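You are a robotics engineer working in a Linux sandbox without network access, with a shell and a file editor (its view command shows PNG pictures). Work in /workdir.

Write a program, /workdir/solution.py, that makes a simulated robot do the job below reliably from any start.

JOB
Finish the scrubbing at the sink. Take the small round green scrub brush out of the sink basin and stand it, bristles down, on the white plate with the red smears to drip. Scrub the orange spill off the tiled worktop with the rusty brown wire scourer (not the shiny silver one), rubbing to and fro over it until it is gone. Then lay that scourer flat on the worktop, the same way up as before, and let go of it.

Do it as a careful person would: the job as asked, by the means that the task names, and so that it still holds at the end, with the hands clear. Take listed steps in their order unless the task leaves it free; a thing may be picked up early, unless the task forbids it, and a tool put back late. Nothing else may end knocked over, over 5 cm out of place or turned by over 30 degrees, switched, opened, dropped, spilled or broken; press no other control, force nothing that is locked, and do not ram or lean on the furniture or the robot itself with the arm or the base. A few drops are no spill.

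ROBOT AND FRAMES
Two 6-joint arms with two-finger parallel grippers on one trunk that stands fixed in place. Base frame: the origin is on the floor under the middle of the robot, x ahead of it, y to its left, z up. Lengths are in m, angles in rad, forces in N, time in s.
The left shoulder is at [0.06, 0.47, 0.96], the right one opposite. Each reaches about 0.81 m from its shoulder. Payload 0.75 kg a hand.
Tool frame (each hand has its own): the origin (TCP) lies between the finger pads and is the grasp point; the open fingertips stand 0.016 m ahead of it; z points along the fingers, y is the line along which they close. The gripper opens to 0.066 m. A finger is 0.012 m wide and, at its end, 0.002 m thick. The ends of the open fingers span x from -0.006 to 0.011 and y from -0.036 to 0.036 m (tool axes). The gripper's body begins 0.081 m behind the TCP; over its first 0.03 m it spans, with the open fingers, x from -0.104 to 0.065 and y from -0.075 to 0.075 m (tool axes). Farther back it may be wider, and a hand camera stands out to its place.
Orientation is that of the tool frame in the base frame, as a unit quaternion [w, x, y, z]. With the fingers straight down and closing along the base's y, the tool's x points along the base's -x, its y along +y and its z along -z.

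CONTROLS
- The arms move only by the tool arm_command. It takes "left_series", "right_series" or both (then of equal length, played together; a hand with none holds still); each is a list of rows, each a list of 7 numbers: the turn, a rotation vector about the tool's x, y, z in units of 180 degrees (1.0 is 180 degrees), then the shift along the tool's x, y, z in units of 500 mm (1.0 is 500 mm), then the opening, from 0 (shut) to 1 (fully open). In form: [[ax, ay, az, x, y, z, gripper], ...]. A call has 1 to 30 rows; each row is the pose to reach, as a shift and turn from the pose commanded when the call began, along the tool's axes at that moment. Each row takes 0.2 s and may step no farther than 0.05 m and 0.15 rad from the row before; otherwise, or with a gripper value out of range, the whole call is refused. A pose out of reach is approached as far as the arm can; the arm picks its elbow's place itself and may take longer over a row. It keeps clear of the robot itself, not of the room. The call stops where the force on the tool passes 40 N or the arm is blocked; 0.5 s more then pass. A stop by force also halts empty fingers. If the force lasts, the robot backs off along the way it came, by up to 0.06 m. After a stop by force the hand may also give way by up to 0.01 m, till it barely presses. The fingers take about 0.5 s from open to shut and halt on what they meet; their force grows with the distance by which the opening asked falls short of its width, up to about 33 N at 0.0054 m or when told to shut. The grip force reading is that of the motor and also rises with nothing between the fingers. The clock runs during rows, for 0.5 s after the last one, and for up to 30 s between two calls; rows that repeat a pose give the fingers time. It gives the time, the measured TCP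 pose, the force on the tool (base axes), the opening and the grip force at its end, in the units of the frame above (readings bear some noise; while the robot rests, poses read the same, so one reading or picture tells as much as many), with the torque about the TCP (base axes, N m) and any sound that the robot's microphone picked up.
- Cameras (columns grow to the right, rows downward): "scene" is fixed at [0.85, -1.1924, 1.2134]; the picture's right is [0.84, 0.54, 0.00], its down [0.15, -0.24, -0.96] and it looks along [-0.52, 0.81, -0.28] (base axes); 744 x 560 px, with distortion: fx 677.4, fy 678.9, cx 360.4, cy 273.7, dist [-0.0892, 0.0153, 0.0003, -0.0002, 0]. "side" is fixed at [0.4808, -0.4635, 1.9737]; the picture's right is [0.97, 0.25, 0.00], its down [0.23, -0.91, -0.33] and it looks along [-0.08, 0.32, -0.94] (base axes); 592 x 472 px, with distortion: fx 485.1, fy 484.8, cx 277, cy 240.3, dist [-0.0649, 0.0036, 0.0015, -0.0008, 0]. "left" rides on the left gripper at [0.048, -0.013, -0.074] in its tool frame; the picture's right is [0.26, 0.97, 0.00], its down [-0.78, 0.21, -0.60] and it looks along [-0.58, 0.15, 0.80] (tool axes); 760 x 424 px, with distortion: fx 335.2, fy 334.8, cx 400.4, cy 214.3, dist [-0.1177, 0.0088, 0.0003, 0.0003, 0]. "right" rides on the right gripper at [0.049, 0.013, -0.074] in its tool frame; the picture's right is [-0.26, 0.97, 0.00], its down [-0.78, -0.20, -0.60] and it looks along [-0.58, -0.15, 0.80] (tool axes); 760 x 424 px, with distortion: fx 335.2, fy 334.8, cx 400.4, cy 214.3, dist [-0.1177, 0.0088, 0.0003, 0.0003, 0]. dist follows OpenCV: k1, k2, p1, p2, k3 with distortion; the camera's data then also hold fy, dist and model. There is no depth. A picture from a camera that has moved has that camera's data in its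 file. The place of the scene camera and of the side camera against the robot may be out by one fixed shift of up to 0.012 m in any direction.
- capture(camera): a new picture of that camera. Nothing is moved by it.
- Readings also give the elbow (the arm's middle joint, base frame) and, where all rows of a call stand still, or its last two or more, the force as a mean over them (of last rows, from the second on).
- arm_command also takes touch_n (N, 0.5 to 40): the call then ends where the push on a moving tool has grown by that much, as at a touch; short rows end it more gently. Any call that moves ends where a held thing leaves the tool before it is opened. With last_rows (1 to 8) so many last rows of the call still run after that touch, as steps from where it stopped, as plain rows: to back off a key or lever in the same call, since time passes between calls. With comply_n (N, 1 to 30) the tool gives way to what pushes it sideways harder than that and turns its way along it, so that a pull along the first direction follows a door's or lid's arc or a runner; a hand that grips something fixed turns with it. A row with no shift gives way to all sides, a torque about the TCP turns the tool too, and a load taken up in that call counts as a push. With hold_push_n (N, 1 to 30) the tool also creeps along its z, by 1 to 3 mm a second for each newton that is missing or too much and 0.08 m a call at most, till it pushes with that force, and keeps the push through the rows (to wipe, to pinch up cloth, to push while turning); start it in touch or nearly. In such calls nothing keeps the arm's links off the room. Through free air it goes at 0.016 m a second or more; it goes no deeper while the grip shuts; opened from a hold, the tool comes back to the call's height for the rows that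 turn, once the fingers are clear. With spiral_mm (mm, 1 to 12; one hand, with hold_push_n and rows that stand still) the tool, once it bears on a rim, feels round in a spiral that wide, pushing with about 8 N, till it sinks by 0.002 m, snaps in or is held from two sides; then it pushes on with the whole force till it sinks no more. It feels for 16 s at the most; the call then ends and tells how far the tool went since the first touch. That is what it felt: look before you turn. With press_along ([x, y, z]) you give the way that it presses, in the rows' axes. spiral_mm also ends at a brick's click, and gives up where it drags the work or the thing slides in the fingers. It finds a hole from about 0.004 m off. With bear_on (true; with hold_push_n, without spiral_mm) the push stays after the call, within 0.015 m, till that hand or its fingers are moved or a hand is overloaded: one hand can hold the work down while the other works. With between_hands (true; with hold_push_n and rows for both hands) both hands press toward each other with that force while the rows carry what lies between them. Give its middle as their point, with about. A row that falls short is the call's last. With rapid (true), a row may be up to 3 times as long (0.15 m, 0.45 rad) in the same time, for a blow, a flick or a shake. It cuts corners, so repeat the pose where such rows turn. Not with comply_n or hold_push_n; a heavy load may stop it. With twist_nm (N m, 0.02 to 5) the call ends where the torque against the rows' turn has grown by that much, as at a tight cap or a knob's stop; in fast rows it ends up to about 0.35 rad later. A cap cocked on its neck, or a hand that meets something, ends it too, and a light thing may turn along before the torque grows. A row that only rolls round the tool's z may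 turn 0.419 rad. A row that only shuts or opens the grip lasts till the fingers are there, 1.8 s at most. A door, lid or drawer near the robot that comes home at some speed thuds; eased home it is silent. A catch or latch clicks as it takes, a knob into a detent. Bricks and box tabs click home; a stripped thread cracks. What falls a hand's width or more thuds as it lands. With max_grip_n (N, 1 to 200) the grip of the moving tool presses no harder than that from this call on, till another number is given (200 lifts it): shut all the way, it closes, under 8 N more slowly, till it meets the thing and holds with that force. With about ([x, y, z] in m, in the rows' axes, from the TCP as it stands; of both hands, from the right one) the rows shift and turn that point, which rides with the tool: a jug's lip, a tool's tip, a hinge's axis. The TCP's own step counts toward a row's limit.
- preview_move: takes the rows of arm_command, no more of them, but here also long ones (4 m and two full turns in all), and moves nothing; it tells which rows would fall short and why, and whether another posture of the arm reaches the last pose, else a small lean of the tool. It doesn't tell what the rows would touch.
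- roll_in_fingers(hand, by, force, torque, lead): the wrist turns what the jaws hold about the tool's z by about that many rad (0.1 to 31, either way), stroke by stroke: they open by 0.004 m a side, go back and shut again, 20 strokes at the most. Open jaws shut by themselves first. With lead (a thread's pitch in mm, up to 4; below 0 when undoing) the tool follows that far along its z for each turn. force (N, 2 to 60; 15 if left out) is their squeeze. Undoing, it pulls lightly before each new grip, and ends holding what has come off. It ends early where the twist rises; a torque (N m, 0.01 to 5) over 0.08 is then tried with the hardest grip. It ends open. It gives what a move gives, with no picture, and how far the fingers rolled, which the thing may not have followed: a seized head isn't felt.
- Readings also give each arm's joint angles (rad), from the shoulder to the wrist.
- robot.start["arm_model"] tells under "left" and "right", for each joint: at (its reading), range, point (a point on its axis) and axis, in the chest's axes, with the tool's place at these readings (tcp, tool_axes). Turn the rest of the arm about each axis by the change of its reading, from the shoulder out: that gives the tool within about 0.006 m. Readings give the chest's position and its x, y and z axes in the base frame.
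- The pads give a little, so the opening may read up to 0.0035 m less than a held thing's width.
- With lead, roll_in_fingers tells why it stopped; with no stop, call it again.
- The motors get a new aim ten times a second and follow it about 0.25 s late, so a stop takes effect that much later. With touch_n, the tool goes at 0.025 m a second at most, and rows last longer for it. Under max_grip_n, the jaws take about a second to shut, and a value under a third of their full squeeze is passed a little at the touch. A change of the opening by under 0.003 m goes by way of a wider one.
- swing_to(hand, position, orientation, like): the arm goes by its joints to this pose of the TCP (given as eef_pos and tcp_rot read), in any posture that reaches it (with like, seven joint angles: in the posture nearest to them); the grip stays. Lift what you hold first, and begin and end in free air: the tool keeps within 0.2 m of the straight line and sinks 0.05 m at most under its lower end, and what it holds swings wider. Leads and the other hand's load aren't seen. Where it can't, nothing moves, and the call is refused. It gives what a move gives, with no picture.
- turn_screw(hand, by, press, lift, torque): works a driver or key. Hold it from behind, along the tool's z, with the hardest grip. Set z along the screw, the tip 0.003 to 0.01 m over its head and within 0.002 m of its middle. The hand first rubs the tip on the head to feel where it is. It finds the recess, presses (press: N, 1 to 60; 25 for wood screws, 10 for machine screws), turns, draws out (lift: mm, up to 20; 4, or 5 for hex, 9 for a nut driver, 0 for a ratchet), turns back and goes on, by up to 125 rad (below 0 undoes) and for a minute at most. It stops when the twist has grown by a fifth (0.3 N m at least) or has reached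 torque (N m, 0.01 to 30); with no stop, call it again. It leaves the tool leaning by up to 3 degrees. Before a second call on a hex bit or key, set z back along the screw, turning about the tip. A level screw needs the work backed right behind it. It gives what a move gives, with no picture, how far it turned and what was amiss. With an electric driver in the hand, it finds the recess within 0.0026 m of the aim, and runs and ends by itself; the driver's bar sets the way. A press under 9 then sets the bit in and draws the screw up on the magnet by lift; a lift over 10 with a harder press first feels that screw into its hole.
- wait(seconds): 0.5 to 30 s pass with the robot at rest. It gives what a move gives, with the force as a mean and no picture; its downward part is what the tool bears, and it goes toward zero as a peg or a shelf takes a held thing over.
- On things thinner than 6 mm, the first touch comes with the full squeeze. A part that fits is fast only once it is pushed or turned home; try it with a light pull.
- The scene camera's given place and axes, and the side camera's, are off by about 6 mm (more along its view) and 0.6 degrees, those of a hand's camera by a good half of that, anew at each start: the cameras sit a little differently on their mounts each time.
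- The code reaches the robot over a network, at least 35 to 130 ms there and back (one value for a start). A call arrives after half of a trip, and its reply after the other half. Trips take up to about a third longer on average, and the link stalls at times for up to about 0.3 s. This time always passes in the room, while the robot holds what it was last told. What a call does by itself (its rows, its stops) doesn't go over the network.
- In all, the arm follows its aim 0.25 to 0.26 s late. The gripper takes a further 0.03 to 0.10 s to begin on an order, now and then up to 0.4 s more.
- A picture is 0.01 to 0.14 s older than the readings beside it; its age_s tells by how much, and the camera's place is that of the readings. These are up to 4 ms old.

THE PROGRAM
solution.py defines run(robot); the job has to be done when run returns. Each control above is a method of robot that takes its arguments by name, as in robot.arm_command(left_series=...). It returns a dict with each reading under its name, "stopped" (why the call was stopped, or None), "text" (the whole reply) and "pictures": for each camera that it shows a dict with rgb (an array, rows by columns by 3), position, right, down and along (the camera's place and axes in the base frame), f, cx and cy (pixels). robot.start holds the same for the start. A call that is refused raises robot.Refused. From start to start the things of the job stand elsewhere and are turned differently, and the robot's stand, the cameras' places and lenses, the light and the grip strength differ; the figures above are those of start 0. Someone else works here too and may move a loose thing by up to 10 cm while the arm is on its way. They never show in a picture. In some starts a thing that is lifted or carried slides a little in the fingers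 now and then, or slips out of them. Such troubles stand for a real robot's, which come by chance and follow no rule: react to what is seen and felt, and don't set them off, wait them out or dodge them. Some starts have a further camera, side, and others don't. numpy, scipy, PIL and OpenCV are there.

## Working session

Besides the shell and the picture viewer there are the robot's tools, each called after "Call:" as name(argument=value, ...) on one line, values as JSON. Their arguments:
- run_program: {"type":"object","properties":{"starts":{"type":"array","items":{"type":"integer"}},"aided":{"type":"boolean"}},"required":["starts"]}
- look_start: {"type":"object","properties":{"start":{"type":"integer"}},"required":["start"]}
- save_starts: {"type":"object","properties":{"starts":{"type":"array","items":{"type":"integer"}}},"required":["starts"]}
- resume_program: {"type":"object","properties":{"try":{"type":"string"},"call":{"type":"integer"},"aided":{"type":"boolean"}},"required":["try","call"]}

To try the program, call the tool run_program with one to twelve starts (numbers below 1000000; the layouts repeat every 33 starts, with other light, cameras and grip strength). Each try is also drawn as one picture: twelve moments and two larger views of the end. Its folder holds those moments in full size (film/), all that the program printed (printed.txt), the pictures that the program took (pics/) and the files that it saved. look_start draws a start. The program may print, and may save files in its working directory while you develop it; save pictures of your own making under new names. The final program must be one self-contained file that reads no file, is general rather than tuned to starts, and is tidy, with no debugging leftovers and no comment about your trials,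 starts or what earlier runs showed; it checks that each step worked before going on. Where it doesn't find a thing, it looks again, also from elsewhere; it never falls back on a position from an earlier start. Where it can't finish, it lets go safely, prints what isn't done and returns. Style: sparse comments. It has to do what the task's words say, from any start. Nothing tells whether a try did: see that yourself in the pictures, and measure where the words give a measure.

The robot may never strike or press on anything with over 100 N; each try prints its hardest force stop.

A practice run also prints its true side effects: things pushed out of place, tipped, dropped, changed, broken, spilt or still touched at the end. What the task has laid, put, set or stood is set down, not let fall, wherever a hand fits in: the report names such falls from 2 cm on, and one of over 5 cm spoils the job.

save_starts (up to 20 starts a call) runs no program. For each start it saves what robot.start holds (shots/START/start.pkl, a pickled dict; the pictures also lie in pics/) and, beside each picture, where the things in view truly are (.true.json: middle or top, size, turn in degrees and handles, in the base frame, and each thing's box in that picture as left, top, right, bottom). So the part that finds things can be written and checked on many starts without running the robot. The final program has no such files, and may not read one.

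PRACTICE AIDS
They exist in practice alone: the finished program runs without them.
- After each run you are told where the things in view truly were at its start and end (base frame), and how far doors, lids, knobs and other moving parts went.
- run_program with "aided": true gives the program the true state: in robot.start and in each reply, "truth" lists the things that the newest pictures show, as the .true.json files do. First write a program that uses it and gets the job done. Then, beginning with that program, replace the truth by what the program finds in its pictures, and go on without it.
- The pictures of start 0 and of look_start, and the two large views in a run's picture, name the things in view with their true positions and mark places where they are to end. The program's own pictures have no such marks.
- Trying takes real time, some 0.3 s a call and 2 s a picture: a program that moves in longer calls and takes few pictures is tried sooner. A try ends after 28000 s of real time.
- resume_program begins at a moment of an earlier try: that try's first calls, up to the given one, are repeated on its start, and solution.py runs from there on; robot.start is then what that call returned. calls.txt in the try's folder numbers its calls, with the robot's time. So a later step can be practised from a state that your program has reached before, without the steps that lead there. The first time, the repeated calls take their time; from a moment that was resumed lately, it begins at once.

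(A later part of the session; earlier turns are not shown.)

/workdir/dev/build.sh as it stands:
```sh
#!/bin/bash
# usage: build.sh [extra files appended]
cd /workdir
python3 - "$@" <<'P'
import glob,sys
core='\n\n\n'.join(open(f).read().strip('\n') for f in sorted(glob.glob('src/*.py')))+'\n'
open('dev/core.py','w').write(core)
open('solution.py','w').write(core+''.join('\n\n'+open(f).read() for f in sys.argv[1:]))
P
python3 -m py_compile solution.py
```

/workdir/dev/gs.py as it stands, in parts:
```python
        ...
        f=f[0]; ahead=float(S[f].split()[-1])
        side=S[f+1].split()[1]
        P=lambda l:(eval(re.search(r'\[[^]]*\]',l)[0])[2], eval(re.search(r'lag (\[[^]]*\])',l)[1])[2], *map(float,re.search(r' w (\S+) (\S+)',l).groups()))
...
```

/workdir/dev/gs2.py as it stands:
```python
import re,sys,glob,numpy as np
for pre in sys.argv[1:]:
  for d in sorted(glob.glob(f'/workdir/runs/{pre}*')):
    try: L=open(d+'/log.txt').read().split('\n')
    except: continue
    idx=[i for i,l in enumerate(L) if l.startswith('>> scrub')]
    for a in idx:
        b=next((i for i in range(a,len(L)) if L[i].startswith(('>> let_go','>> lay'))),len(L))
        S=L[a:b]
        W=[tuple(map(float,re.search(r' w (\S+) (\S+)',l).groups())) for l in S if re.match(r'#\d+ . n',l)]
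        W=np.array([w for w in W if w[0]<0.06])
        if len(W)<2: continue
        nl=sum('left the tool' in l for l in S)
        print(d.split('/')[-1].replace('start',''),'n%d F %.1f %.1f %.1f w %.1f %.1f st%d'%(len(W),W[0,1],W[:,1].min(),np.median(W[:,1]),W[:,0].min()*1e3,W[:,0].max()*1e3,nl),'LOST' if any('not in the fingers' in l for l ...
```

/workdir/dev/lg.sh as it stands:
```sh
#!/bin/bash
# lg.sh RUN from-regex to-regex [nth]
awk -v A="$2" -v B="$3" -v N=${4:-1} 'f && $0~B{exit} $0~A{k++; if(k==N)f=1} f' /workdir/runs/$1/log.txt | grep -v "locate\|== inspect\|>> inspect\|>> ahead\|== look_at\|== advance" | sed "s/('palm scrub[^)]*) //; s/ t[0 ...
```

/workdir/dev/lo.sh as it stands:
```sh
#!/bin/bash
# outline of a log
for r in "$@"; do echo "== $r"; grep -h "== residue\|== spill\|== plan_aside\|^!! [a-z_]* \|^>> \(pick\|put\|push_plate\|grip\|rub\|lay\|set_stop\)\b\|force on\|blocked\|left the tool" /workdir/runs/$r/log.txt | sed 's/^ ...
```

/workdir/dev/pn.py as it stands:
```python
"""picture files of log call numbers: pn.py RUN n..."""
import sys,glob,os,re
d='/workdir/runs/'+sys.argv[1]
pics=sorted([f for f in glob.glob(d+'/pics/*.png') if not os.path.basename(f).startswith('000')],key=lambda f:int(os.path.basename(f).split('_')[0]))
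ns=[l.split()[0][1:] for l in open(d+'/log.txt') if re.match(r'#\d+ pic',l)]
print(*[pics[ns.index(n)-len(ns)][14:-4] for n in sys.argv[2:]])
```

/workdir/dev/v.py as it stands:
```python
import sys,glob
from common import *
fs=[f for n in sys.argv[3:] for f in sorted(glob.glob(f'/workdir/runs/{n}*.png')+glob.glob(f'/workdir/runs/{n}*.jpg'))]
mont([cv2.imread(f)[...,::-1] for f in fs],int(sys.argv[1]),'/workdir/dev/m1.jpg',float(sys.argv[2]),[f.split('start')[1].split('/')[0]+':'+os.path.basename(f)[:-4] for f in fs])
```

```bash
cd /workdir/dev; sed -i "s/'not in the fingers'/'in the fingers'/" gs.py gs2.py; sed -i 's/side=S\[f+1\].split()\[1\]/side=S[f+1].split()[1]/' gs.py; python3 gs.py 081; ./lo.sh 081_start134 081_start153 081_start163 081_start164 081_start143 | sed 's/ STOP(left the tool)/L/g'
```

```text
081_start134 r hover 1.8 lag -4.9 | at grip 0.8 lag -5.9 | ahead -4.5 sq 12.6 after 12.5 | stops 0 LOST
081_start134 r hover 6.2 lag 3.7 | at grip 8.0 lag 5.5 | ahead -2.7 sq 11.7 after 10.6 | stops 0 LOST
081_start134 r hover 4.1 lag 3.2 | at grip 5.8 lag 4.9 | ahead -5.0 sq 11.5 after 11.2 | stops 0 
081_start134 r hover 4.4 lag 0.3 | at grip 8.3 lag 4.2 | ahead -3.8 sq 4.4 after 10.0 | stops 2 
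081_start134 r hover 7.4 lag 10.1 | at grip 6.9 lag 9.6 | ahead -2.9 sq 11.4 after 11.6 | stops 0 
081_start134 r hover 4.2 lag 1.5 | at grip 7.9 lag 5.2 | ahead -2.2 sq 11.9 after 11.7 | stops 0 
081_start134 r hover 6.4 lag 1.1 | at grip 8.6 lag 3.3 | ahead -8.0 sq 11.6 after 11.7 | stops 0 
081_start143 r hover 4.8 lag 0.4 | at grip 6.3 lag 1.9 | ahead -2.4 sq 10.8 after 11.7 | stops 1 
081_start153 r hover 1.3 lag -5.0 | at grip 3.8 lag -2.5 | ahead -4.7 sq 5.5 after 11.5 | stops 40 LOST
081_start153 r hover 5.5 lag 0.0 | at grip 7.9 lag 2.4 | ahead -4.0 sq 5.2 after 10.8 | stops 9 LOST
081_start153 r hover 5.1 lag 0.8 | at grip 7.9 lag 3.6 | ahead -3.8 sq 10.7 after 10.0 | stops 15 LOST
081_start153 r hover 7.5 lag 3.9 | at grip 8.7 lag 5.1 | ahead -3.1 sq 5.1 after 8.5 | stops 33 
081_start160 r hover 4.1 lag 0.0 | at grip 5.9 lag 1.8 | ahead -4.2 sq 11.7 after 12.3 | stops 1 
081_start162 r hover 4.0 lag -2.0 | at grip 6.1 lag 0.1 | ahead -4.8 sq 11.3 after 11.7 | stops 0 
081_start163 r hover 2.8 lag -2.0 | at grip 3.6 lag -1.2 | ahead -8.0 sq 10.5 after 11.6 | stops 2 LOST
081_start163 r hover 5.3 lag 3.7 | at grip 8.2 lag 6.6 | ahead -13.6 sq 9.0 after 10.1 | stops 8 
081_start164 r hover 3.8 lag 0.9 | at grip 3.9 lag 1.0 | ahead -5.2 sq 12.1 after 10.5 | stops 0 LOST
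081_start164 r hover 4.4 lag 1.9 | at grip 3.8 lag 1.3 | ahead -8.1 sq 13.0 after 11.1 | stops 1 
081_start165 r hover 5.8 lag 0.7 | at grip 2.8 lag -2.3 | ahead -6.1 sq 11.7 after 11.2 | stops 0 
081_start166 l hover 5.3 lag 5.9 | at grip 3.2 lag 3.8 | ahead -5.4 sq 5.3 after 11.2 | stops 2 
081_start166 l hover 5.8 lag 8.1 | at grip 2.8 lag 5.1 | ahead -6.4 sq 12.7 after 12.4 | stops 0 
081_start167 r hover 4.1 lag -2.0 | at grip 8.2 lag 2.1 | ahead -6.8 sq 12.2 after 11.7 | stops 0 
081_start168 r hover 5.7 lag 4.1 | at grip 5.9 lag 4.3 | ahead -3.1 sq 12.4 after 12.6 | stops 0 
081_start170 l hover 3.9 lag 5.7 | at grip 2.7 lag 4.5 | ahead -2.8 sq 11.9 after 11.6 | stops 1 
== 081_start134
spill [.413 -.114] contrast .37 1273 False; spill [.393 -.080] contrast .35 2922 True; pick; put; R3129h2 [.000 .001]; push_plate[.578 -.075]; R3200h0 [.001 -.000]; grip; set_stop; rub0.041; !! the scourer is not firmly in the fingers; lay; #132 r STOP(force on); R2766h2267 [.001 -.008]; grip; set_stop; rub0.041; !! the scourer is not firmly in the fingers; lay; R2625h2560 [-.000 -.005]; grip; set_stop; rub0.041; A [.458 -.158]; R302h302 [.030 -.043]; A [.381 -.156]; R86h86 [.015 -.057]; lay; R41h41 [.013 -.052]; grip; set_stop; #379 rL; #380 rL; rub0.041; A [.397 -.098]; R41h41 [.013 -.052]; A [.397 -.098]; R41h41 [.013 -.052]; lay; R41h41 [.013 -.052]; grip; set_stop; rub0.041; A [.412 -.099]; R41h41 [.013 -.052]; A [.410 -.095]; R41h41 [.013 -.052]; lay; R41h41 [.013 -.052]; grip; set_stop; rub0.041; A [.396 -.097]; R41h41 [.013 -.052]; A [.409 -.095]; R41h41 [.013 -.052]; lay; R41h41 [.013 -.052]; grip; set_stop; rub0.041; A [.397 -.098]; R41h41 [.013 -.052]; A [.397 -.098]; R41h41 [.013 -.052]; lay; !! the plate is not in sight; 
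== 081_start153
spill [.411 -.101] contrast .38 1970 False; spill [.394 -.080] contrast .38 2876 True; pick; put; R3109h1 [-.000 -.000]; push_plate[.577 -.075]; R3096h0 [-.000 .002]; grip; set_stop; #118 rL; #119 rL; #120 rL; #121 rL; #122 rL; #123 rL; #124 rL; #125 rL; #126 rL; #128 lL; #129 lL; #130 lL; #131 lL; #132 lL; #133 lL; #134 lL; #135 lL; #136 lL; #137 lL; #138 lL; #139 lL; #140 lL; #141 lL; #142 lL; #143 lL; #144 lL; #145 lL; #146 lL; #147 lL; #148 lL; #149 lL; #150 lL; #151 lL; #152 lL; rub0.041; #172 rL; #173 rL; !! the scourer is not firmly in the fingers; lay; #175 rL; #176 rL; #177 rL; #178 rL; R735h716 [-.026 .039]; grip; set_stop; #235 rL; #236 rL; #237 rL; #238 rL; #239 rL; #240 rL; #241 rL; rub0.041; #253 rL; #254 rL; !! the scourer is not firmly in the fingers; lay; R695h675 [-.025 .041]; grip; set_stop; #311 lL; #312 lL; #313 lL; #314 lL; #315 lL; #318 rL; #319 rL; #320 rL; #321 rL; #322 rL; #323 rL; #324 rL; #325 rL; #326 rL; #327 rL; !! the scourer is not firmly in the fingers; lay; R682h660 [-.025 .041]; grip; set_stop; #394 rL; #395 rL; #396 rL; #397 rL; #398 rL; #402 rL; #403 rL; #404 rL; #405 rL; #407 lL; #408 lL; #409 lL; #410 lL; #411 lL; #412 lL; rub0.041; #415 rL; #416 rL; #417 rL; #418 rL; #419 rL; #420 rL; #421 rL; #422 rL; #423 rL; #424 rL; #425 rL; #426 rL; #427 rL; #428 rL; #430 rL; #431 rL; #433 rL; #434 rL; A [.429 -.098]; R0h0 ; lay; R0h0 ; 
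== 081_start163
spill [.407 -.094] contrast .42 2116 False; spill [.390 -.081] contrast .31 2676 True; pick; #29 r STOP(force on); put; R2958h4 [.000 -.000]; push_plate[.576 -.072]; R2846h0 [-.000 .001]; grip; set_stop; #115 rL; rub0.041; !! the scourer is not firmly in the fingers; lay; #125 rL; R2746h1273 [.000 .001]; grip; set_stop; #182 rL; #183 rL; #184 rL; #186 lL; #187 lL; #188 lL; #189 lL; #191 lL; rub0.041; A [.382 -.147]; R730h730 [.001 -.044]; A [.429 -.041]; R62h62 [.027 -.041]; lay; R0h0 ; 
== 081_start164
spill [.412 -.122] contrast .37 1086 False; spill [.389 -.084] contrast .37 2761 True; pick; put; R3120h3 [.001 -.002]; push_plate[.577 -.096]; R3155h0 [.001 -.002]; grip; set_stop; rub0.041; !! the scourer is not firmly in the fingers; lay; R2154h320 [.010 .009]; grip; set_stop; rub0.041; #185 rL; A [.376 -.141]; R187h167 [.013 -.037]; A [.420 -.142]; R194h168 [.016 -.037]; rub0.034; A [.405 -.142]; R164h164 [.008 -.039]; A [.421 -.141]; R162h162 [.008 -.039]; lay; R0h0 ; 
== 081_start143
spill [.412 -.113] contrast .39 1325 False; spill [.390 -.078] contrast .37 2863 True; pick; #31 r STOP(force on); put; R3136h0 [.000 -.001]; push_plate[.572 -.071]; R3172h0 [.001 -.000]; grip; set_stop; !! the scourer did not come between the fingers; lay; R2951h2399 [.002 .001]; grip; set_stop; #168 rL; rub0.041; A [.290 -.083]; R50h50 [-.025 -.044]; A [.454 -.155]; R0h0 ; lay; R0h0 ; 
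```

```bash
cd /workdir/dev; for a in "134 1" "134 2" "163 1" "164 1"; do set -- $a; ./lg.sh 081_start$1 "== feed" ">> let_go" $2 | grep -v "^#[0-9]* l\|^!! scrub" | cut -c1-110; done
```

```text
 == feed -.004518
#120 r n1 [.3818 -.0202 .918] y-41 t-16 lag [3.7 -6.5 -5.9] Fz 1.9 w .0372 12.6 {'then': .52} 
#123 r n3 [.3772 -.0169 .9181] y-41 t1 lag [-.9 -3.2 -5.8] Fz .7 w .0367 12.5 
>> scrub
>> rub .041
#126 r n20 [.3065 -.0974 .9176] y56 t0 lag [5.6 -.4 .3] Fz 6.2 w .0361 11.5 
#127 r n1 [.3069 -.0969 .9175] y58 t-1 lag [.6 -8.3 .2] Fz 11.1 w .0359 10.7 
#128 r n8 [.3097 -.0967 .9174] y57 t-1 lag [3.4 -8.1 2.6] Fz 17.5 w .0357 10.1 
#129 r n4 [.3588 -.1339 .9179] y48 t0 lag [-4.6 8.1 -.4] Fz 6.5 w .0361 13.3 
#130 r n1 [.3604 -.1348 .9177] y48 t-0 lag [-7.8 1.9 -.6] Fz 7.5 w .0361 13.4 
#131 r n12 [.3841 -.1514 .9188] y46 t0 lag [15.9 -14.7 3.0] Fz 17.9 w .0354 5.8 
!! rub the scourer is not firmly in the fingers

 == feed -.002655
#208 r n1 [.4045 -.0925 .9252] y-48 t-16 lag [10.4 -15.0 5.5] Fz .6 w .0361 11.7 {'then': .52} 
#211 r n3 [.3928 -.0837 .9254] y-47 t-0 lag [-1.3 -6.2 5.7] Fz -3.5 w .0359 10.6 
>> scrub
>> rub .041
#214 r n20 [.3048 -.1 .9257] y57 t1 lag [2.9 -4.5 7.5] Fz 2.5 w .0359 10.7 
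#215 r n1 [.3071 -.0952 .9242] y58 t1 lag [-.2 -8.1 6.0] Fz -1.2 w .0359 10.8 
#216 r n8 [.311 -.0955 .9227] y57 t1 lag [3.7 -8.4 7.0] Fz 4.7 w .0359 10.7 
#217 r n4 [.361 -.1399 .9251] y48 t1 lag [-2.4 -.5 9.4] Fz 2.5 w .0359 10.8 
#218 r n1 [.3642 -.1404 .9231] y48 t1 lag [-3.9 -6.3 7.4] Fz 1.7 w .0361 11.8 
#219 r n12 [.3731 -.1426 .9194] y47 t0 lag [5.0 -8.5 6.2] Fz .2 w .0357 10.1 
#220 r n4 [.3111 -.0702 .9212] y59 t0 lag [3.8 -7.9 4.7] Fz -1.3 w .0357 9.9 
#221 r n30 [.3476 -.0945 .9175] y54 t0 lag [6.8 -9.9 3.5] Fz 9.3 w .0354 7.5 
#222 r n2 [.3168 -.0737 .9171] y58 t0 lag [9.5 -11.4 3.1] Fz 9.7 w .0354 7.5 
!! rub the scourer is not firmly in the fingers

 == feed -.008008
#115 r n1 [.3746 .0005 .9231] y-41 t-15 lag [5.8 -8.6 -1.2] Fz -.5 w .0393 10.5 {'then': .52} stopped in row 1
#116 r n1 [.3732 .006 .9282] y-41 t-17 lag [4.4 -3.1 3.9] Fz 5.6 w .0372 13.1 {'then': .52} 
#119 r n3 [.3675 .0097 .929] y-41 t-0 lag [-1.3 .6 4.7] Fz -6.3 w .037 11.6 
>> scrub
>> rub .041
#122 r n20 [.2977 -.0959 .9238] y57 t1 lag [.3 3.4 4.3] Fz .5 w .037 12.3 
#123 r n1 [.2999 -.0905 .9248] y57 t1 lag [-2.9 .3 5.3] Fz -3.6 w .0603 3.5 
!! rub the scourer is not firmly in the fingers

 == feed -.005228
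#115 r n1 [.3489 -.0234 .926] y-42 t-16 lag [2.9 -4.7 1.0] Fz -.7 w .0368 12.1 {'then': .52} 
#118 r n3 [.3435 -.0211 .9223] y-42 t0 lag [-2.5 -2.4 -2.7] Fz .9 w .0362 10.5 
>> scrub
>> rub .041
#121 r n18 [.359 -.1505 .9212] y46 t0 lag [-.6 2.7 -.9] Fz 4.0 w .0368 12.3 
#122 r n1 [.3605 -.1504 .9211] y47 t-1 lag [-6.0 -4.4 -1.0] Fz 5.1 w .0368 12.1 
#123 r n8 [.3659 -.1525 .9211] y47 t-1 lag [-.6 -6.5 1.5] Fz 9.0 w .0365 11.7 
#124 r n4 [.3127 -.0833 .9222] y58 t-1 lag [10.5 -13.2 -.9] Fz 2.3 w .0357 9.0 
#125 r n8 [.3152 -.0832 .9217] y58 t-1 lag [13.0 -13.1 1.1] Fz 17.8 w .0354 7.9 
!! rub the scourer is not firmly in the fingers
```

```bash
cd /workdir/dev; tail -32 ../runs/081_start134/log.txt | cut -c1-140; grep "== locate" ../runs/081_start134/log.txt | sed 's/.*(//; s/0\././g' | tr '\n' ' '
```

```text
>> is_between_fingers
#654 pic right ('palm scrub', [0.574, -0.07, 0.936], -169.0, 0) ('worn rusty', [0.366, -0.04, 0.92], None, None)
   == find_scourer None
   == is_between_fingers False
   == let_go [0.369, -0.046, 0.9205]
>> seek ([0.369, -0.046, 0.9205])
>> spot [0.369, -0.046, 0.9205] 0.22
>> look_at right [0.369, -0.046, 0.9205] 0.32
>> park left
#655 l n17 t940.6 [0.3095, 0.4675, 1.0783] <y-0 t0 l-1> lag [-0.5, -2.5, -1.7] F [-10.2, 0.5, -8.0] w 0.066 0.1  
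#656 r n18 t944.9 [0.2939, -0.1059, 1.1354] <y53 t1 l-0> lag [-1.4, -0.4, 3.6] F [13.8, 21.0, 15.2] w 0.066 0.1  
#657 pic right ('palm scrub', [0.574, -0.07, 0.936], -169.0, 0) ('worn rusty', [0.366, -0.04, 0.92], None, None)
   == look_at View
   == find_scourer [0.368, -0.0372, 0.9205]
   == spot [0.368, -0.0372, 0.9205]
   == seek [0.368, -0.0372, 0.9205]
>> review [0.368, -0.0372, 0.9205]
>> park right
#658 r n13 t948.5 [0.3062, -0.4701, 1.0838] <y0 t1 l1> lag [-3.8, -0.1, 3.8] F [8.6, 0.3, 8.4] w 0.066 0.0  
>> overlook
#659 l n12 t951.6 [0.3277, 0.1296, 1.1065] <y-72 t12 l0> lag [-0.2, 3.8, 4.7] F [-9.3, 12.4, -9.9] w 0.066 0.1  
#660 pic left ('palm scrub', [0.574, -0.07, 0.936], -169.0, 0) ('worn rusty', [0.366, -0.04, 0.92], None, None)
   == locate ([0.5772, -0.0926, 0.0], 0.25)
#661 l n2 t952.9 [0.3234, 0.135, 1.1439] <y-72 t12 l0> lag [-2.1, 1.6, 2.9] F [-10.0, 12.2, -11.4] w 0.066 0.0  
#662 pic left ('palm scrub', [0.574, -0.07, 0.936], -169.0, 0) ('worn rusty', [0.366, -0.04, 0.92], None, None)
   == locate ([0.5767, -0.1022, 0.0], 0.2)
!! overlook the plate is not in sight
!! review the plate is not in sight
!! do the plate is not in sight
>> park left
#663 l n12 t956.4 [0.3098, 0.4679, 1.0841] <y-1 t1 l-1> lag [-0.2, -2.1, 4.1] F [9.7, -0.8, 6.2] w 0.066 0.2  
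>> park right
[.3952, -.2288, .0], 1) [.3898, -.2246, .0], .9355) [.5474, -.0804, .0036], 1) [.5488, -.0749, .0053], .7) [.5479, -.0773, .0], .5167) [.5466, -.0754, .002], .4333) [.5506, -.0761, .0], .35) [.5528, -.0749, .0], .4) [.549, -.078, .0017], .7667) [.5511, -.0739, -.0], .4167) [.5669, -.0906, .0], .2167) [.5727, -.067, .0], .35) [.6265, -.0948, .0], .1167) [.5698, -.092, .0], .2167) [.5721, -.0684, .0], .3667) [.5706, -.0659, -.0], .1333) [.5742, -.0942, .0], .2167) [.5733, -.0685, .0], .3333) [.5761, -.0707, .0], 0) [.5717, -.0666, .0], .3167) [.5684, -.093, .0], .2) [.5776, -.0917, .0], .2333) [.5727, -.0683, .0], .3333) [.579, -.0662, .0], 0) [.5718, -.0648, .0], .2167) [.5706, -.0662, .0], .2333) [.5738, -.0923, .0], .2333) [.5728, -.0695, .0], .3333) [.5648, -.0615, .0], 0) [.5702, -.0655, -.0], .2667) [.5721, -.0644, -.0], .2667) [.5757, -.0947, .0], .2) [.5718, -.0675, .0], .3333) [.5678, -.0692, .0], .1333) [.5699, -.0652, .0], .2333) [.5722, -.0671, .0], .25) [.5679, -.0911, .0], .2167) [.5723, -.0686, .0], .35) [.6335, -.0926, -.0], 0) [.5699, -.0644, -.0], .2333) [.5708, -.067, .0], .2333) [.5772, -.0926, .0], .25) [.5767, -.1022, .0], .2) 
```

```bash
cd /workdir/dev; grep "^#\(11[6-9]\|12[0-9]\|15[0-9]\|17[0-9]\|31[0-9]\|32[0-9]\) . n" ../runs/081_start153/log.txt | sed 's/\[0.[^]]*\] <[^>]*> //; s/F \[[^]]*\] //; s/: the held.*//; s/stopped in//' | cut -c1-110; grep "^#1[01][0-9] pic right" ../runs/081_start153/log.txt | tail -2 | cut -c1-20;  python3 v.py 2 1 $(python3 pn.py 081_start153 117 174 328) $(python3 pn.py 081_start160 $(grep -B4 "== feed" ../runs/081_start160/log.txt | grep -o "^#[0-9]* pic" | tr -dc 0-9))
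```

```text
#116 l n1 t174.7 lag [1.8, 6.2, 3.6] w 0.0214 0.0  
#118 r n1 t176.1 lag [3.7, -5.7, -2.5] w 0.0496 5.5 {'then': 0.52}  row 1 (right hand)
#119 r n1 t177.0 lag [5.1, -7.9, -3.2] w 0.0486 5.6 {'then': 0.52}  row 1 (right hand)
#120 r n1 t178.1 lag [6.4, -6.4, -4.0] w 0.0496 5.0 {'then': 0.52}  row 1 (right hand)
#121 r n1 t179.1 lag [6.8, -7.4, -4.3] w 0.0499 5.3 {'then': 0.52}  row 1 (right hand)
#122 r n1 t180.1 lag [6.4, -8.4, -4.1] w 0.0496 5.5 {'then': 0.52}  row 1 (right hand)
#123 r n1 t181.1 lag [6.1, -9.5, -4.1] w 0.0493 5.8 {'then': 0.52}  row 1 (right hand)
#124 r n1 t182.1 lag [6.6, -9.0, -4.0] w 0.0502 5.1 {'then': 0.52}  row 1 (right hand)
#125 r n1 t183.1 lag [7.0, -8.9, -4.2] w 0.0493 5.8 {'then': 0.52}  row 1 (right hand)
#126 r n1 t184.2 lag [5.6, -8.3, -3.6] w 0.0499 5.3 {'then': 0.52}  row 1 (right hand)
#127 r n1 t185.3 lag [3.7, -5.1, -3.1] w 0.0499 6.9 {'then': 0.52} 
#128 l n3 t186.8 lag [3.2, -1.8, 5.2] w 0.0214 0.1   row 3 (right hand)
#129 l n1 t187.8 lag [2.8, -2.4, 5.1] w 0.0214 0.1   row 1 (right hand)
#150 l n4 t209.0 lag [17.7, -17.9, -33.4] w 0.0659 0.0 {'then': 1.0}  row 2 (right hand)
#151 l n4 t210.0 lag [16.2, -17.0, -28.6] w 0.0659 0.1 {'then': 1.0}  row 2 (right hand)
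#152 l n3 t211.0 lag [14.8, -15.2, -24.7] w 0.0659 0.1 {'then': 1.0}  row 2 (right hand)
#153 l n3 t212.8 lag [2.2, -3.0, -0.6] w 0.0659 0.0 {'then': 1.0} 
#154 r n3 t214.0 lag [0.3, -1.1, 5.8] w 0.0355 11.5  
#155 l n11 t216.9 lag [-0.7, -1.4, -1.8] w 0.0659 0.1  
#157 r n20 t221.8 lag [1.3, 1.2, 4.5] w 0.0355 11.0  
#158 r n1 t222.7 lag [-0.6, -1.6, 5.4] w 0.0355 11.8  
#159 r n8 t224.9 lag [2.3, -2.0, 6.6] w 0.0358 11.5  
#170 r n28 t255.0 lag [3.7, -0.6, 6.1] w 0.0355 11.7  
#171 r n1 t255.8 lag [1.6, -1.5, 6.4] w 0.0355 11.4  
#172 r n20 t259.6 lag [73.7, -50.5, 3.4] w 0.0378 10.5   row 16 (right hand)
#173 r n5 t260.4 lag [71.9, -48.4, 3.5] w 0.049 4.6   row 2 (right hand)
#174 r n4 t262.4 lag [11.2, -6.3, 4.2] w 0.0394 6.0  
#175 r n17 t263.3 lag [-2.2, -22.5, 1.3] w 0.0493 4.9   row 2 (right hand)
#176 r n17 t264.3 lag [-2.5, -21.7, 2.2] w 0.0502 4.7   row 2 (right hand)
#177 r n17 t265.3 lag [-2.3, -21.8, 2.2] w 0.0493 4.9   row 2 (right hand)
#178 r n17 t266.3 lag [-2.8, -21.3, 3.1] w 0.0493 5.7   row 2 (right hand)
#179 r n17 t270.4 lag [0.8, -2.4, 4.4] w 0.0358 11.8  
#310 r n1 t440.5 lag [2.1, -3.0, 3.6] w 0.0371 10.7 {'then': 0.52} 
#311 l n3 t441.5 lag [20.2, -9.5, 3.9] w 0.0211 0.0   row 2 (right hand)
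#312 l n3 t442.5 lag [20.3, -6.1, 0.3] w 0.0211 0.2   row 2 (right hand)
#313 l n3 t443.5 lag [20.0, -5.3, 1.9] w 0.0211 0.1   row 2 (right hand)
#314 l n3 t444.5 lag [20.4, -4.0, 1.1] w 0.0211 0.2   row 2 (right hand)
#315 l n3 t445.6 lag [18.6, -2.2, -0.2] w 0.0211 0.0   row 3 (right hand)
#316 l n2 t447.3 lag [5.7, -2.0, 4.8] w 0.0214 0.1  
#317 l n4 t449.3 lag [2.1, -2.1, 7.1] w 0.0656 0.1 {'then': 1.0} 
#318 r n3 t450.4 lag [0.8, 0.7, 5.9] w 0.0378 10.0   row 3 (right hand)
#319 r n3 t451.3 lag [-0.3, 1.1, 5.4] w 0.0486 1.7   row 2 (right hand)
#320 r n3 t452.3 lag [0.3, 0.8, 5.1] w 0.0493 2.7   row 2 (right hand)
#321 r n3 t453.2 lag [0.3, 1.1, 6.7] w 0.0493 5.9   row 2 (right hand)
#322 r n3 t454.1 lag [-1.4, 1.3, 6.4] w 0.0486 5.9   row 2 (right hand)
#323 r n3 t455.1 lag [0.4, 1.3, 6.7] w 0.0493 5.7   row 2 (right hand)
#324 r n2 t456.1 lag [1.7, 0.7, 8.9] w 0.0486 5.9   row 2 (right hand)
#325 r n2 t457.4 lag [1.6, -0.8, 3.9] w 0.0499 4.9   row 2 (right hand)
#326 r n1 t458.5 lag [0.2, -1.4, 10.0] w 0.0378 9.3   row 1 (right hand)
#327 r n1 t459.4 lag [1.4, -1.0, 10.3] w 0.0394 3.0   row 1 (right hand)
#329 r n2 t461.2 lag [7.9, -2.6, 14.2] w 0.0406 19.9  
#115 pic right ('pal
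#117 pic right ('palTraceback (most recent call last):
  File "/workdir/dev/pn.py", line 6, in <module>
    print(*[pics[ns.index(n)-len(ns)][14:-4] for n in sys.argv[2:]])
                 ~~~~~~~~^^^
ValueError: '174' is not in list
```

View /workdir/dev/m1.jpg

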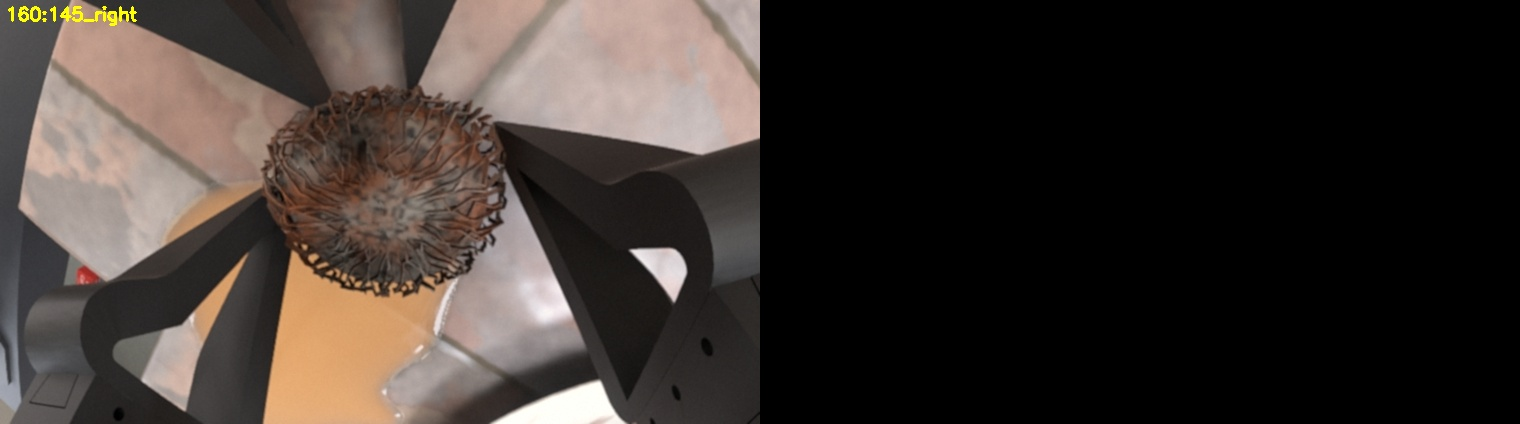

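```bash
cd /workdir; cat > solution.py <<'EOF'
def run(robot):
    def show(tag, r):
        print(tag, r['right_grip_width'], r['right_finger_force'], 'STOP' if r['stopped'] else '', end=' | ')
    for g in (0.7, 0.62, 0.57, 0.52, 0.6, 0.55, 0.5, 1.0, 0.58, 1.0, 0.55, 1.0, 0.52):
        r = robot.arm_command(right_series=[[0, 0, 0, 0, 0, 0, g]]); show(f'\n{g}:', r)
        for _ in range(3):
            show('', robot.wait(seconds=0.5))
EOF
```

```text
(no output)
```

Call:
resume_program(try="081_start153", call=117, aided=true)

```text
start 153: the program ran to its end; ended at 235 s after 52 calls; force stops 0; side effects: old scourer is still touched; picture: runs/082_start153/film.png
truly, at the start (base frame, m): palm scrub brush middle [0.621, -0.42, 0.723], turned -122.0 degrees; side plate middle [0.55, -0.08, 0.913], turned -90.0 degrees; worn rusty scourer middle [0.29, 0.026, 0.92], turned 86.0 degrees; tiled worktop top [0.62, 0.57, 0.903], turned -90.0 degrees; top drawer middle [0.552, 0.12, 0.767], slid to 0.0 (shut 0.0, open 0.64); dish brush middle [0.685, 0.075, 0.923], turned -86.0 degrees; cereal bowl middle [0.6, 0.3, 0.937], turned -90.0 degrees
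truly, at the end (base frame, m): palm scrub brush middle [0.576, -0.079, 0.936], turned 108.0 degrees; side plate middle [0.576, -0.074, 0.913], turned -87.0 degrees; worn rusty scourer middle [0.364, -0.016, 0.924]; tiled worktop top [0.62, 0.57, 0.903], turned -90.0 degrees; top drawer middle [0.552, 0.12, 0.767], slid to 0.0 (shut 0.0, open 0.64); dish brush middle [0.685, 0.075, 0.923], turned -86.0 degrees; cereal bowl middle [0.6, 0.3, 0.937], turned -90.0 degrees; second drawer middle [0.552, 0.12, 0.614], slid to 0.0 (shut 0.0, open 0.64); steel scourer middle [0.78, -0.03, 0.92], turned -90.0 degrees
truly, parts that move: top drawer slides from 0 (shut) to 640 (open) mm: 0 at the start, 0 to 0 on the way, 0 at the end; cream cleanser flip lid turns from 0 (shut) to 150 (open) degrees: -0 at the start, -0 to -0 on the way, -0 at the end; tap spout turns from 0 (shut) to 55 (open) degrees: 0 at the start, 0 to 0 on the way, 0 at the end; temperature knob turns from 0 (shut) to 80 (open) degrees: -0 at the start, -0 to -0 on the way, -0 at the end; tap lever turns from 0 (shut) to 28 (open) degrees: 0 at the start, 0 to 0 on the way, 0 at the end; left sink cupboard door turns from 0 (shut) to 88 (open) degrees: 0 at the start, 0 to 0 on the way, 0 at the end; second drawer slides from 0 (shut) to 640 (open) mm: 0 at the start, 0 to 0 on the way, 0 at the end

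0.7: 0.0496 8.1 STOP |  0.0467 6.7  |  0.0467 6.1  |  0.0467 6.6  | 
0.62: 0.0458 7.1 STOP |  0.0458 7.0  |  0.04 10.1  |  0.041 9.0  | 
0.57: 0.039 9.9  |  0.039 10.6  |  0.039 9.7  |  0.039 9.6  | 
0.52: 0.049 5.4 STOP |  0.0378 9.6  |  0.0365 8.8  |  0.0355 11.6  | 
0.6: 0.0534 4.1  |  0.0448 6.9  |  0.0538 4.2  |  0.039 10.1  | 
0.55: 0.0515 4.9 STOP |  0.039 9.0  |  0.0442 7.6  |  0.0378 10.7  | 
0.5: 0.0477 6.5 STOP |  0.0413 7.5  |  0.0314 14.6  |  0.0352 12.1  | 
1.0: 0.0659 0.0  |  0.0659 0.2  |  0.0659 0.2  |  0.0659 0.0  | 
0.58: 0.0528 4.6 STOP |  0.041 8.0  |  0.0413 9.2  |  0.0374 10.7  | 
1.0: 0.0659 0.1  |  0.0659 0.0  |  0.0659 0.1  |  0.0659 0.1  | 
0.55: 0.0515 4.5 STOP |  0.0358 11.4  |  0.0509 5.4  |  0.0522 4.2  | 
1.0: 0.0656 0.9  |  0.0656 1.0  |  0.0656 0.7  |  0.0656 0.4  | 
0.52: 0.0374 10.3 STOP |  0.0419 8.9  |  0.0362 12.3  |  0.0355 9.9  |
```

```bash
cd /workdir; dev/build.sh dev/dbg.py
```

```text
(no output)
```

```bash
cd /workdir; cat > solution.py <<'EOF'
def run(robot):
    def show(tag, r):
        print(tag, r['right_grip_width'], r['right_finger_force'], 'STOP' if r['stopped'] else '', end=' | ')
    for g, f in ((0.44, 11), (1.0, 11), (0.44, 10), (1.0, 10), (0.44, 8), (1.0, 8), (0.3, 11), (1.0, 11), (0.0, 10)):
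        r = robot.arm_command(right_series=[[0, 0, 0, 0, 0, 0, g]], max_grip_n=f); show(f'\n{g} {f}:', r)
        for _ in range(6 if g < 1 else 0):
            show('', robot.arm_command(right_series=[[0, 0, 0, 0, 0, 0, g]] * 2))
EOF
```

```text
(no output)
```

Call:
resume_program(try="081_start153", call=117, aided=true)

```text
start 153: the program ran to its end; ended at 225 s after 39 calls; force stops 0; side effects: old scourer is still touched; picture: runs/083_start153/film.png
truly, at the start (base frame, m): palm scrub brush middle [0.621, -0.42, 0.723], turned -122.0 degrees; side plate middle [0.55, -0.08, 0.913], turned -90.0 degrees; worn rusty scourer middle [0.29, 0.026, 0.92], turned 86.0 degrees; tiled worktop top [0.62, 0.57, 0.903], turned -90.0 degrees; top drawer middle [0.552, 0.12, 0.767], slid to 0.0 (shut 0.0, open 0.64); dish brush middle [0.685, 0.075, 0.923], turned -86.0 degrees; cereal bowl middle [0.6, 0.3, 0.937], turned -90.0 degrees
truly, at the end (base frame, m): palm scrub brush middle [0.576, -0.079, 0.936], turned 108.0 degrees; side plate middle [0.576, -0.074, 0.913], turned -87.0 degrees; worn rusty scourer middle [0.359, -0.011, 0.924]; tiled worktop top [0.62, 0.57, 0.903], turned -90.0 degrees; top drawer middle [0.552, 0.12, 0.767], slid to 0.0 (shut 0.0, open 0.64); dish brush middle [0.685, 0.075, 0.923], turned -86.0 degrees; cereal bowl middle [0.6, 0.3, 0.937], turned -90.0 degrees; steel scourer middle [0.78, -0.03, 0.92], turned -90.0 degrees
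truly, parts that move: top drawer slides from 0 (shut) to 640 (open) mm: 0 at the start, 0 to 0 on the way, 0 at the end

0.44 11: 0.0442 7.2  |  0.0419 8.3  |  0.0416 8.6  |  0.0416 8.1  |  0.0416 8.7  |  0.0416 8.9  |  0.0416 9.4  | 
1.0 11: 0.0659 0.0  | 
0.44 10: 0.0451 7.0  |  0.0432 7.6  |  0.0432 8.3  |  0.0432 8.2  |  0.0432 8.3  |  0.0432 7.8  |  0.0432 8.4  | 
1.0 10: 0.0659 0.0  | 
0.44 8: 0.0518 5.4  |  0.0506 5.5  |  0.0506 6.1  |  0.0506 5.7  |  0.0506 5.7  |  0.0506 5.6  |  0.0506 5.2  | 
1.0 8: 0.0659 0.1  | 
0.3 11: 0.0429 8.3  |  0.0406 8.5  |  0.0406 8.8  |  0.0406 8.6  |  0.0406 8.3  |  0.0406 8.6  |  0.0406 9.1  | 
1.0 11: 0.0659 1.1  | 
0.0 10: 0.0451 6.2  |  0.0413 7.6  |  0.0413 8.4  |  0.0413 8.3  |  0.0413 7.9  |  0.0413 7.6  |  0.0413 7.7  |
```

```bash
cd /workdir; dev/build.sh dev/dbg.py; grep -l max_grip dev/*.py old/*/* | tr '\n' ' '
```

```text
old/src5/60_brushjob.py old/src5/70_scrubjob.py old/src6/60_brushjob.py old/src6/70_scrubjob.py 
```

```bash
cd /workdir; grep -n "max_grip\|SQUEEZE" old/src[56]/*.py; ls -d runs/0[4-6]* | sed 's/runs.//; s/_start/:/' | tr '\n' ' '; echo; for r in $(grep -l max_grip runs/*/solution.py); do d=$(dirname $r); [ -f $d/log.txt ] && echo $d $(grep -o "max_grip_n': [0-9.]*" $d/log.txt | sort -u | tr -dc '0-9.\n ') $(grep -A25 "max_grip_n': [0-9]\{1,2\}[.}]" $d/log.txt | grep -o " w 0.0[0-5][0-9]* [0-9.]*" | grep -v " 0\.[0-9]$" | awk 'NR%3==1' | head -8| sed 's/ w 0.0//' | tr '\n' ','); done 2>/dev/null | tail -30
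```

```text
old/src5/00_head.py:34:SCOURER_SQUEEZE, FULL_SQUEEZE = 20, 200
old/src5/60_brushjob.py:79:                arm.jaws(SHUT, max_grip_n=FULL_SQUEEZE)
old/src5/70_scrubjob.py:173:        self.arm.jaws(SHUT, max_grip_n=SCOURER_SQUEEZE)
old/src6/00_head.py:36:SCOURER_SQUEEZE, FULL_SQUEEZE = 20, 200
old/src6/60_brushjob.py:79:                arm.jaws(SHUT, max_grip_n=FULL_SQUEEZE)
old/src6/70_scrubjob.py:194:        self.arm.jaws(SHUT, max_grip_n=SCOURER_SQUEEZE)
040:120 040:123 040:124 040:125 040:126 040:127 041:124 042:124 043:124 044:120 044:124 044:125 044:128 044:129 044:130 045:124 046:124 047:124 048:124 049:124 050:124 051:124 052:120 052:129 052:130 052:131 052:132 052:133 052:134 052:136 053:129 054:129 055:120 056:120 056:129 056:132 056:135 056:137 056:138 056:139 056:146 057:146 058:138 059:138 060:138 061:146 062:139 063:139 064:146 065:138 066:146 067:146 068:139 069:110 069:130 069:137 069:138 069:139 069:140 069:146 069:15 
runs/033_start110 20 218 18.9,21 17.9,216 18.4,216 18.2,
runs/034_start1 20 200 346 13.8,276 17.8,276 17.1,276 17.1,276 17.5,277 18.2,262 17.5,262 17.6,
runs/035_start102 20 200 305 15.8,272 17.8,272 18.2,272 17.7,272 17.4,245 19.9,
runs/035_start109 20 200 347 13.0,258 19.5,258 19.7,258 19.7,258 20.2,255 19.1,
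runs/035_start110 20 200 297 15.1,291 15.5,291 15.8,291 15.9,291 15.4,291 15.7,
runs/035_start8 20 200 345 12.0,26 18.9,253 18.2,253 19.2,253 18.6,253 18.4,
runs/036_start111 20 200 323 13.5,247 17.7,246 17.3,247 17.2,247 17.4,247 17.6,
runs/036_start112 20 200 338 13.8,262 19.0,262 19.0,262 18.9,262 18.8,262 19.1,262 18.8,
runs/036_start113 20 200 351 13.0,286 16.5,281 17.0,278 16.4,278 16.7,278 16.2,
runs/036_start114 20 200 335 13.4,276 16.6,276 17.3,276 16.5,276 16.4,276 16.1,
runs/036_start115 20 200 314 14.4,261 17.9,261 17.1,254 18.5,254 17.5,257 17.6,
runs/036_start116 20 200 309 15.1,294 16.3,294 15.6,294 16.1,294 15.7,294 16.2,
runs/036_start117 200
runs/036_start118 20 200 238 17.1,213 19.6,208 19.5,205 20.1,203 19.6,203 19.5,
runs/037_start114 20 200 32 14.8,281 17.5,281 18.4,276 17.9,
runs/037_start117 20 200 342 12.7,266 17.1,266 18.2,
runs/037_start119 20 200 327 13.0,253 18.0,253 18.7,244 19.1,
runs/037_start120 20 200 334 13.4,268 18.0,268 18.9,
runs/037_start121 20 200 32 12.2,223 18.0,227 19.3,227 19.2,259 17.0,241 21.1,238 20.6,
runs/037_start122 20 200 347 13.0,25 21.5,248 20.1,248 20.2,
runs/039_start120
runs/040_start120 20 200 321 13.6,24 18.4,183 20.7,183 20.1,18 19.3,18 19.9,18 19.2,308 12.5,
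runs/040_start123 20 200 293 15.9,274 17.9,274 17.6,274 17.5,256 19.8,254 19.8,254 18.9,
runs/040_start124 20 200 222 17.0,192 18.6,192 19.1,192 19.0,
runs/040_start125 20 200 027 6.2,162 19.6,184 21.6,184 21.2,184 20.5,184 20.6,184 20.4,
runs/040_start126 20 200 278 17.2,238 20.4,242 21.4,236 21.2,236 20.8,236 20.8,238 20.4,277 16.9,
runs/040_start127 20 200 33 13.5,288 15.6,269 16.3,262 17.5,262 17.0,256 17.9,25 16.1,
runs/041_start124 20 255 17.9,
runs/042_start124
runs/043_start124
```

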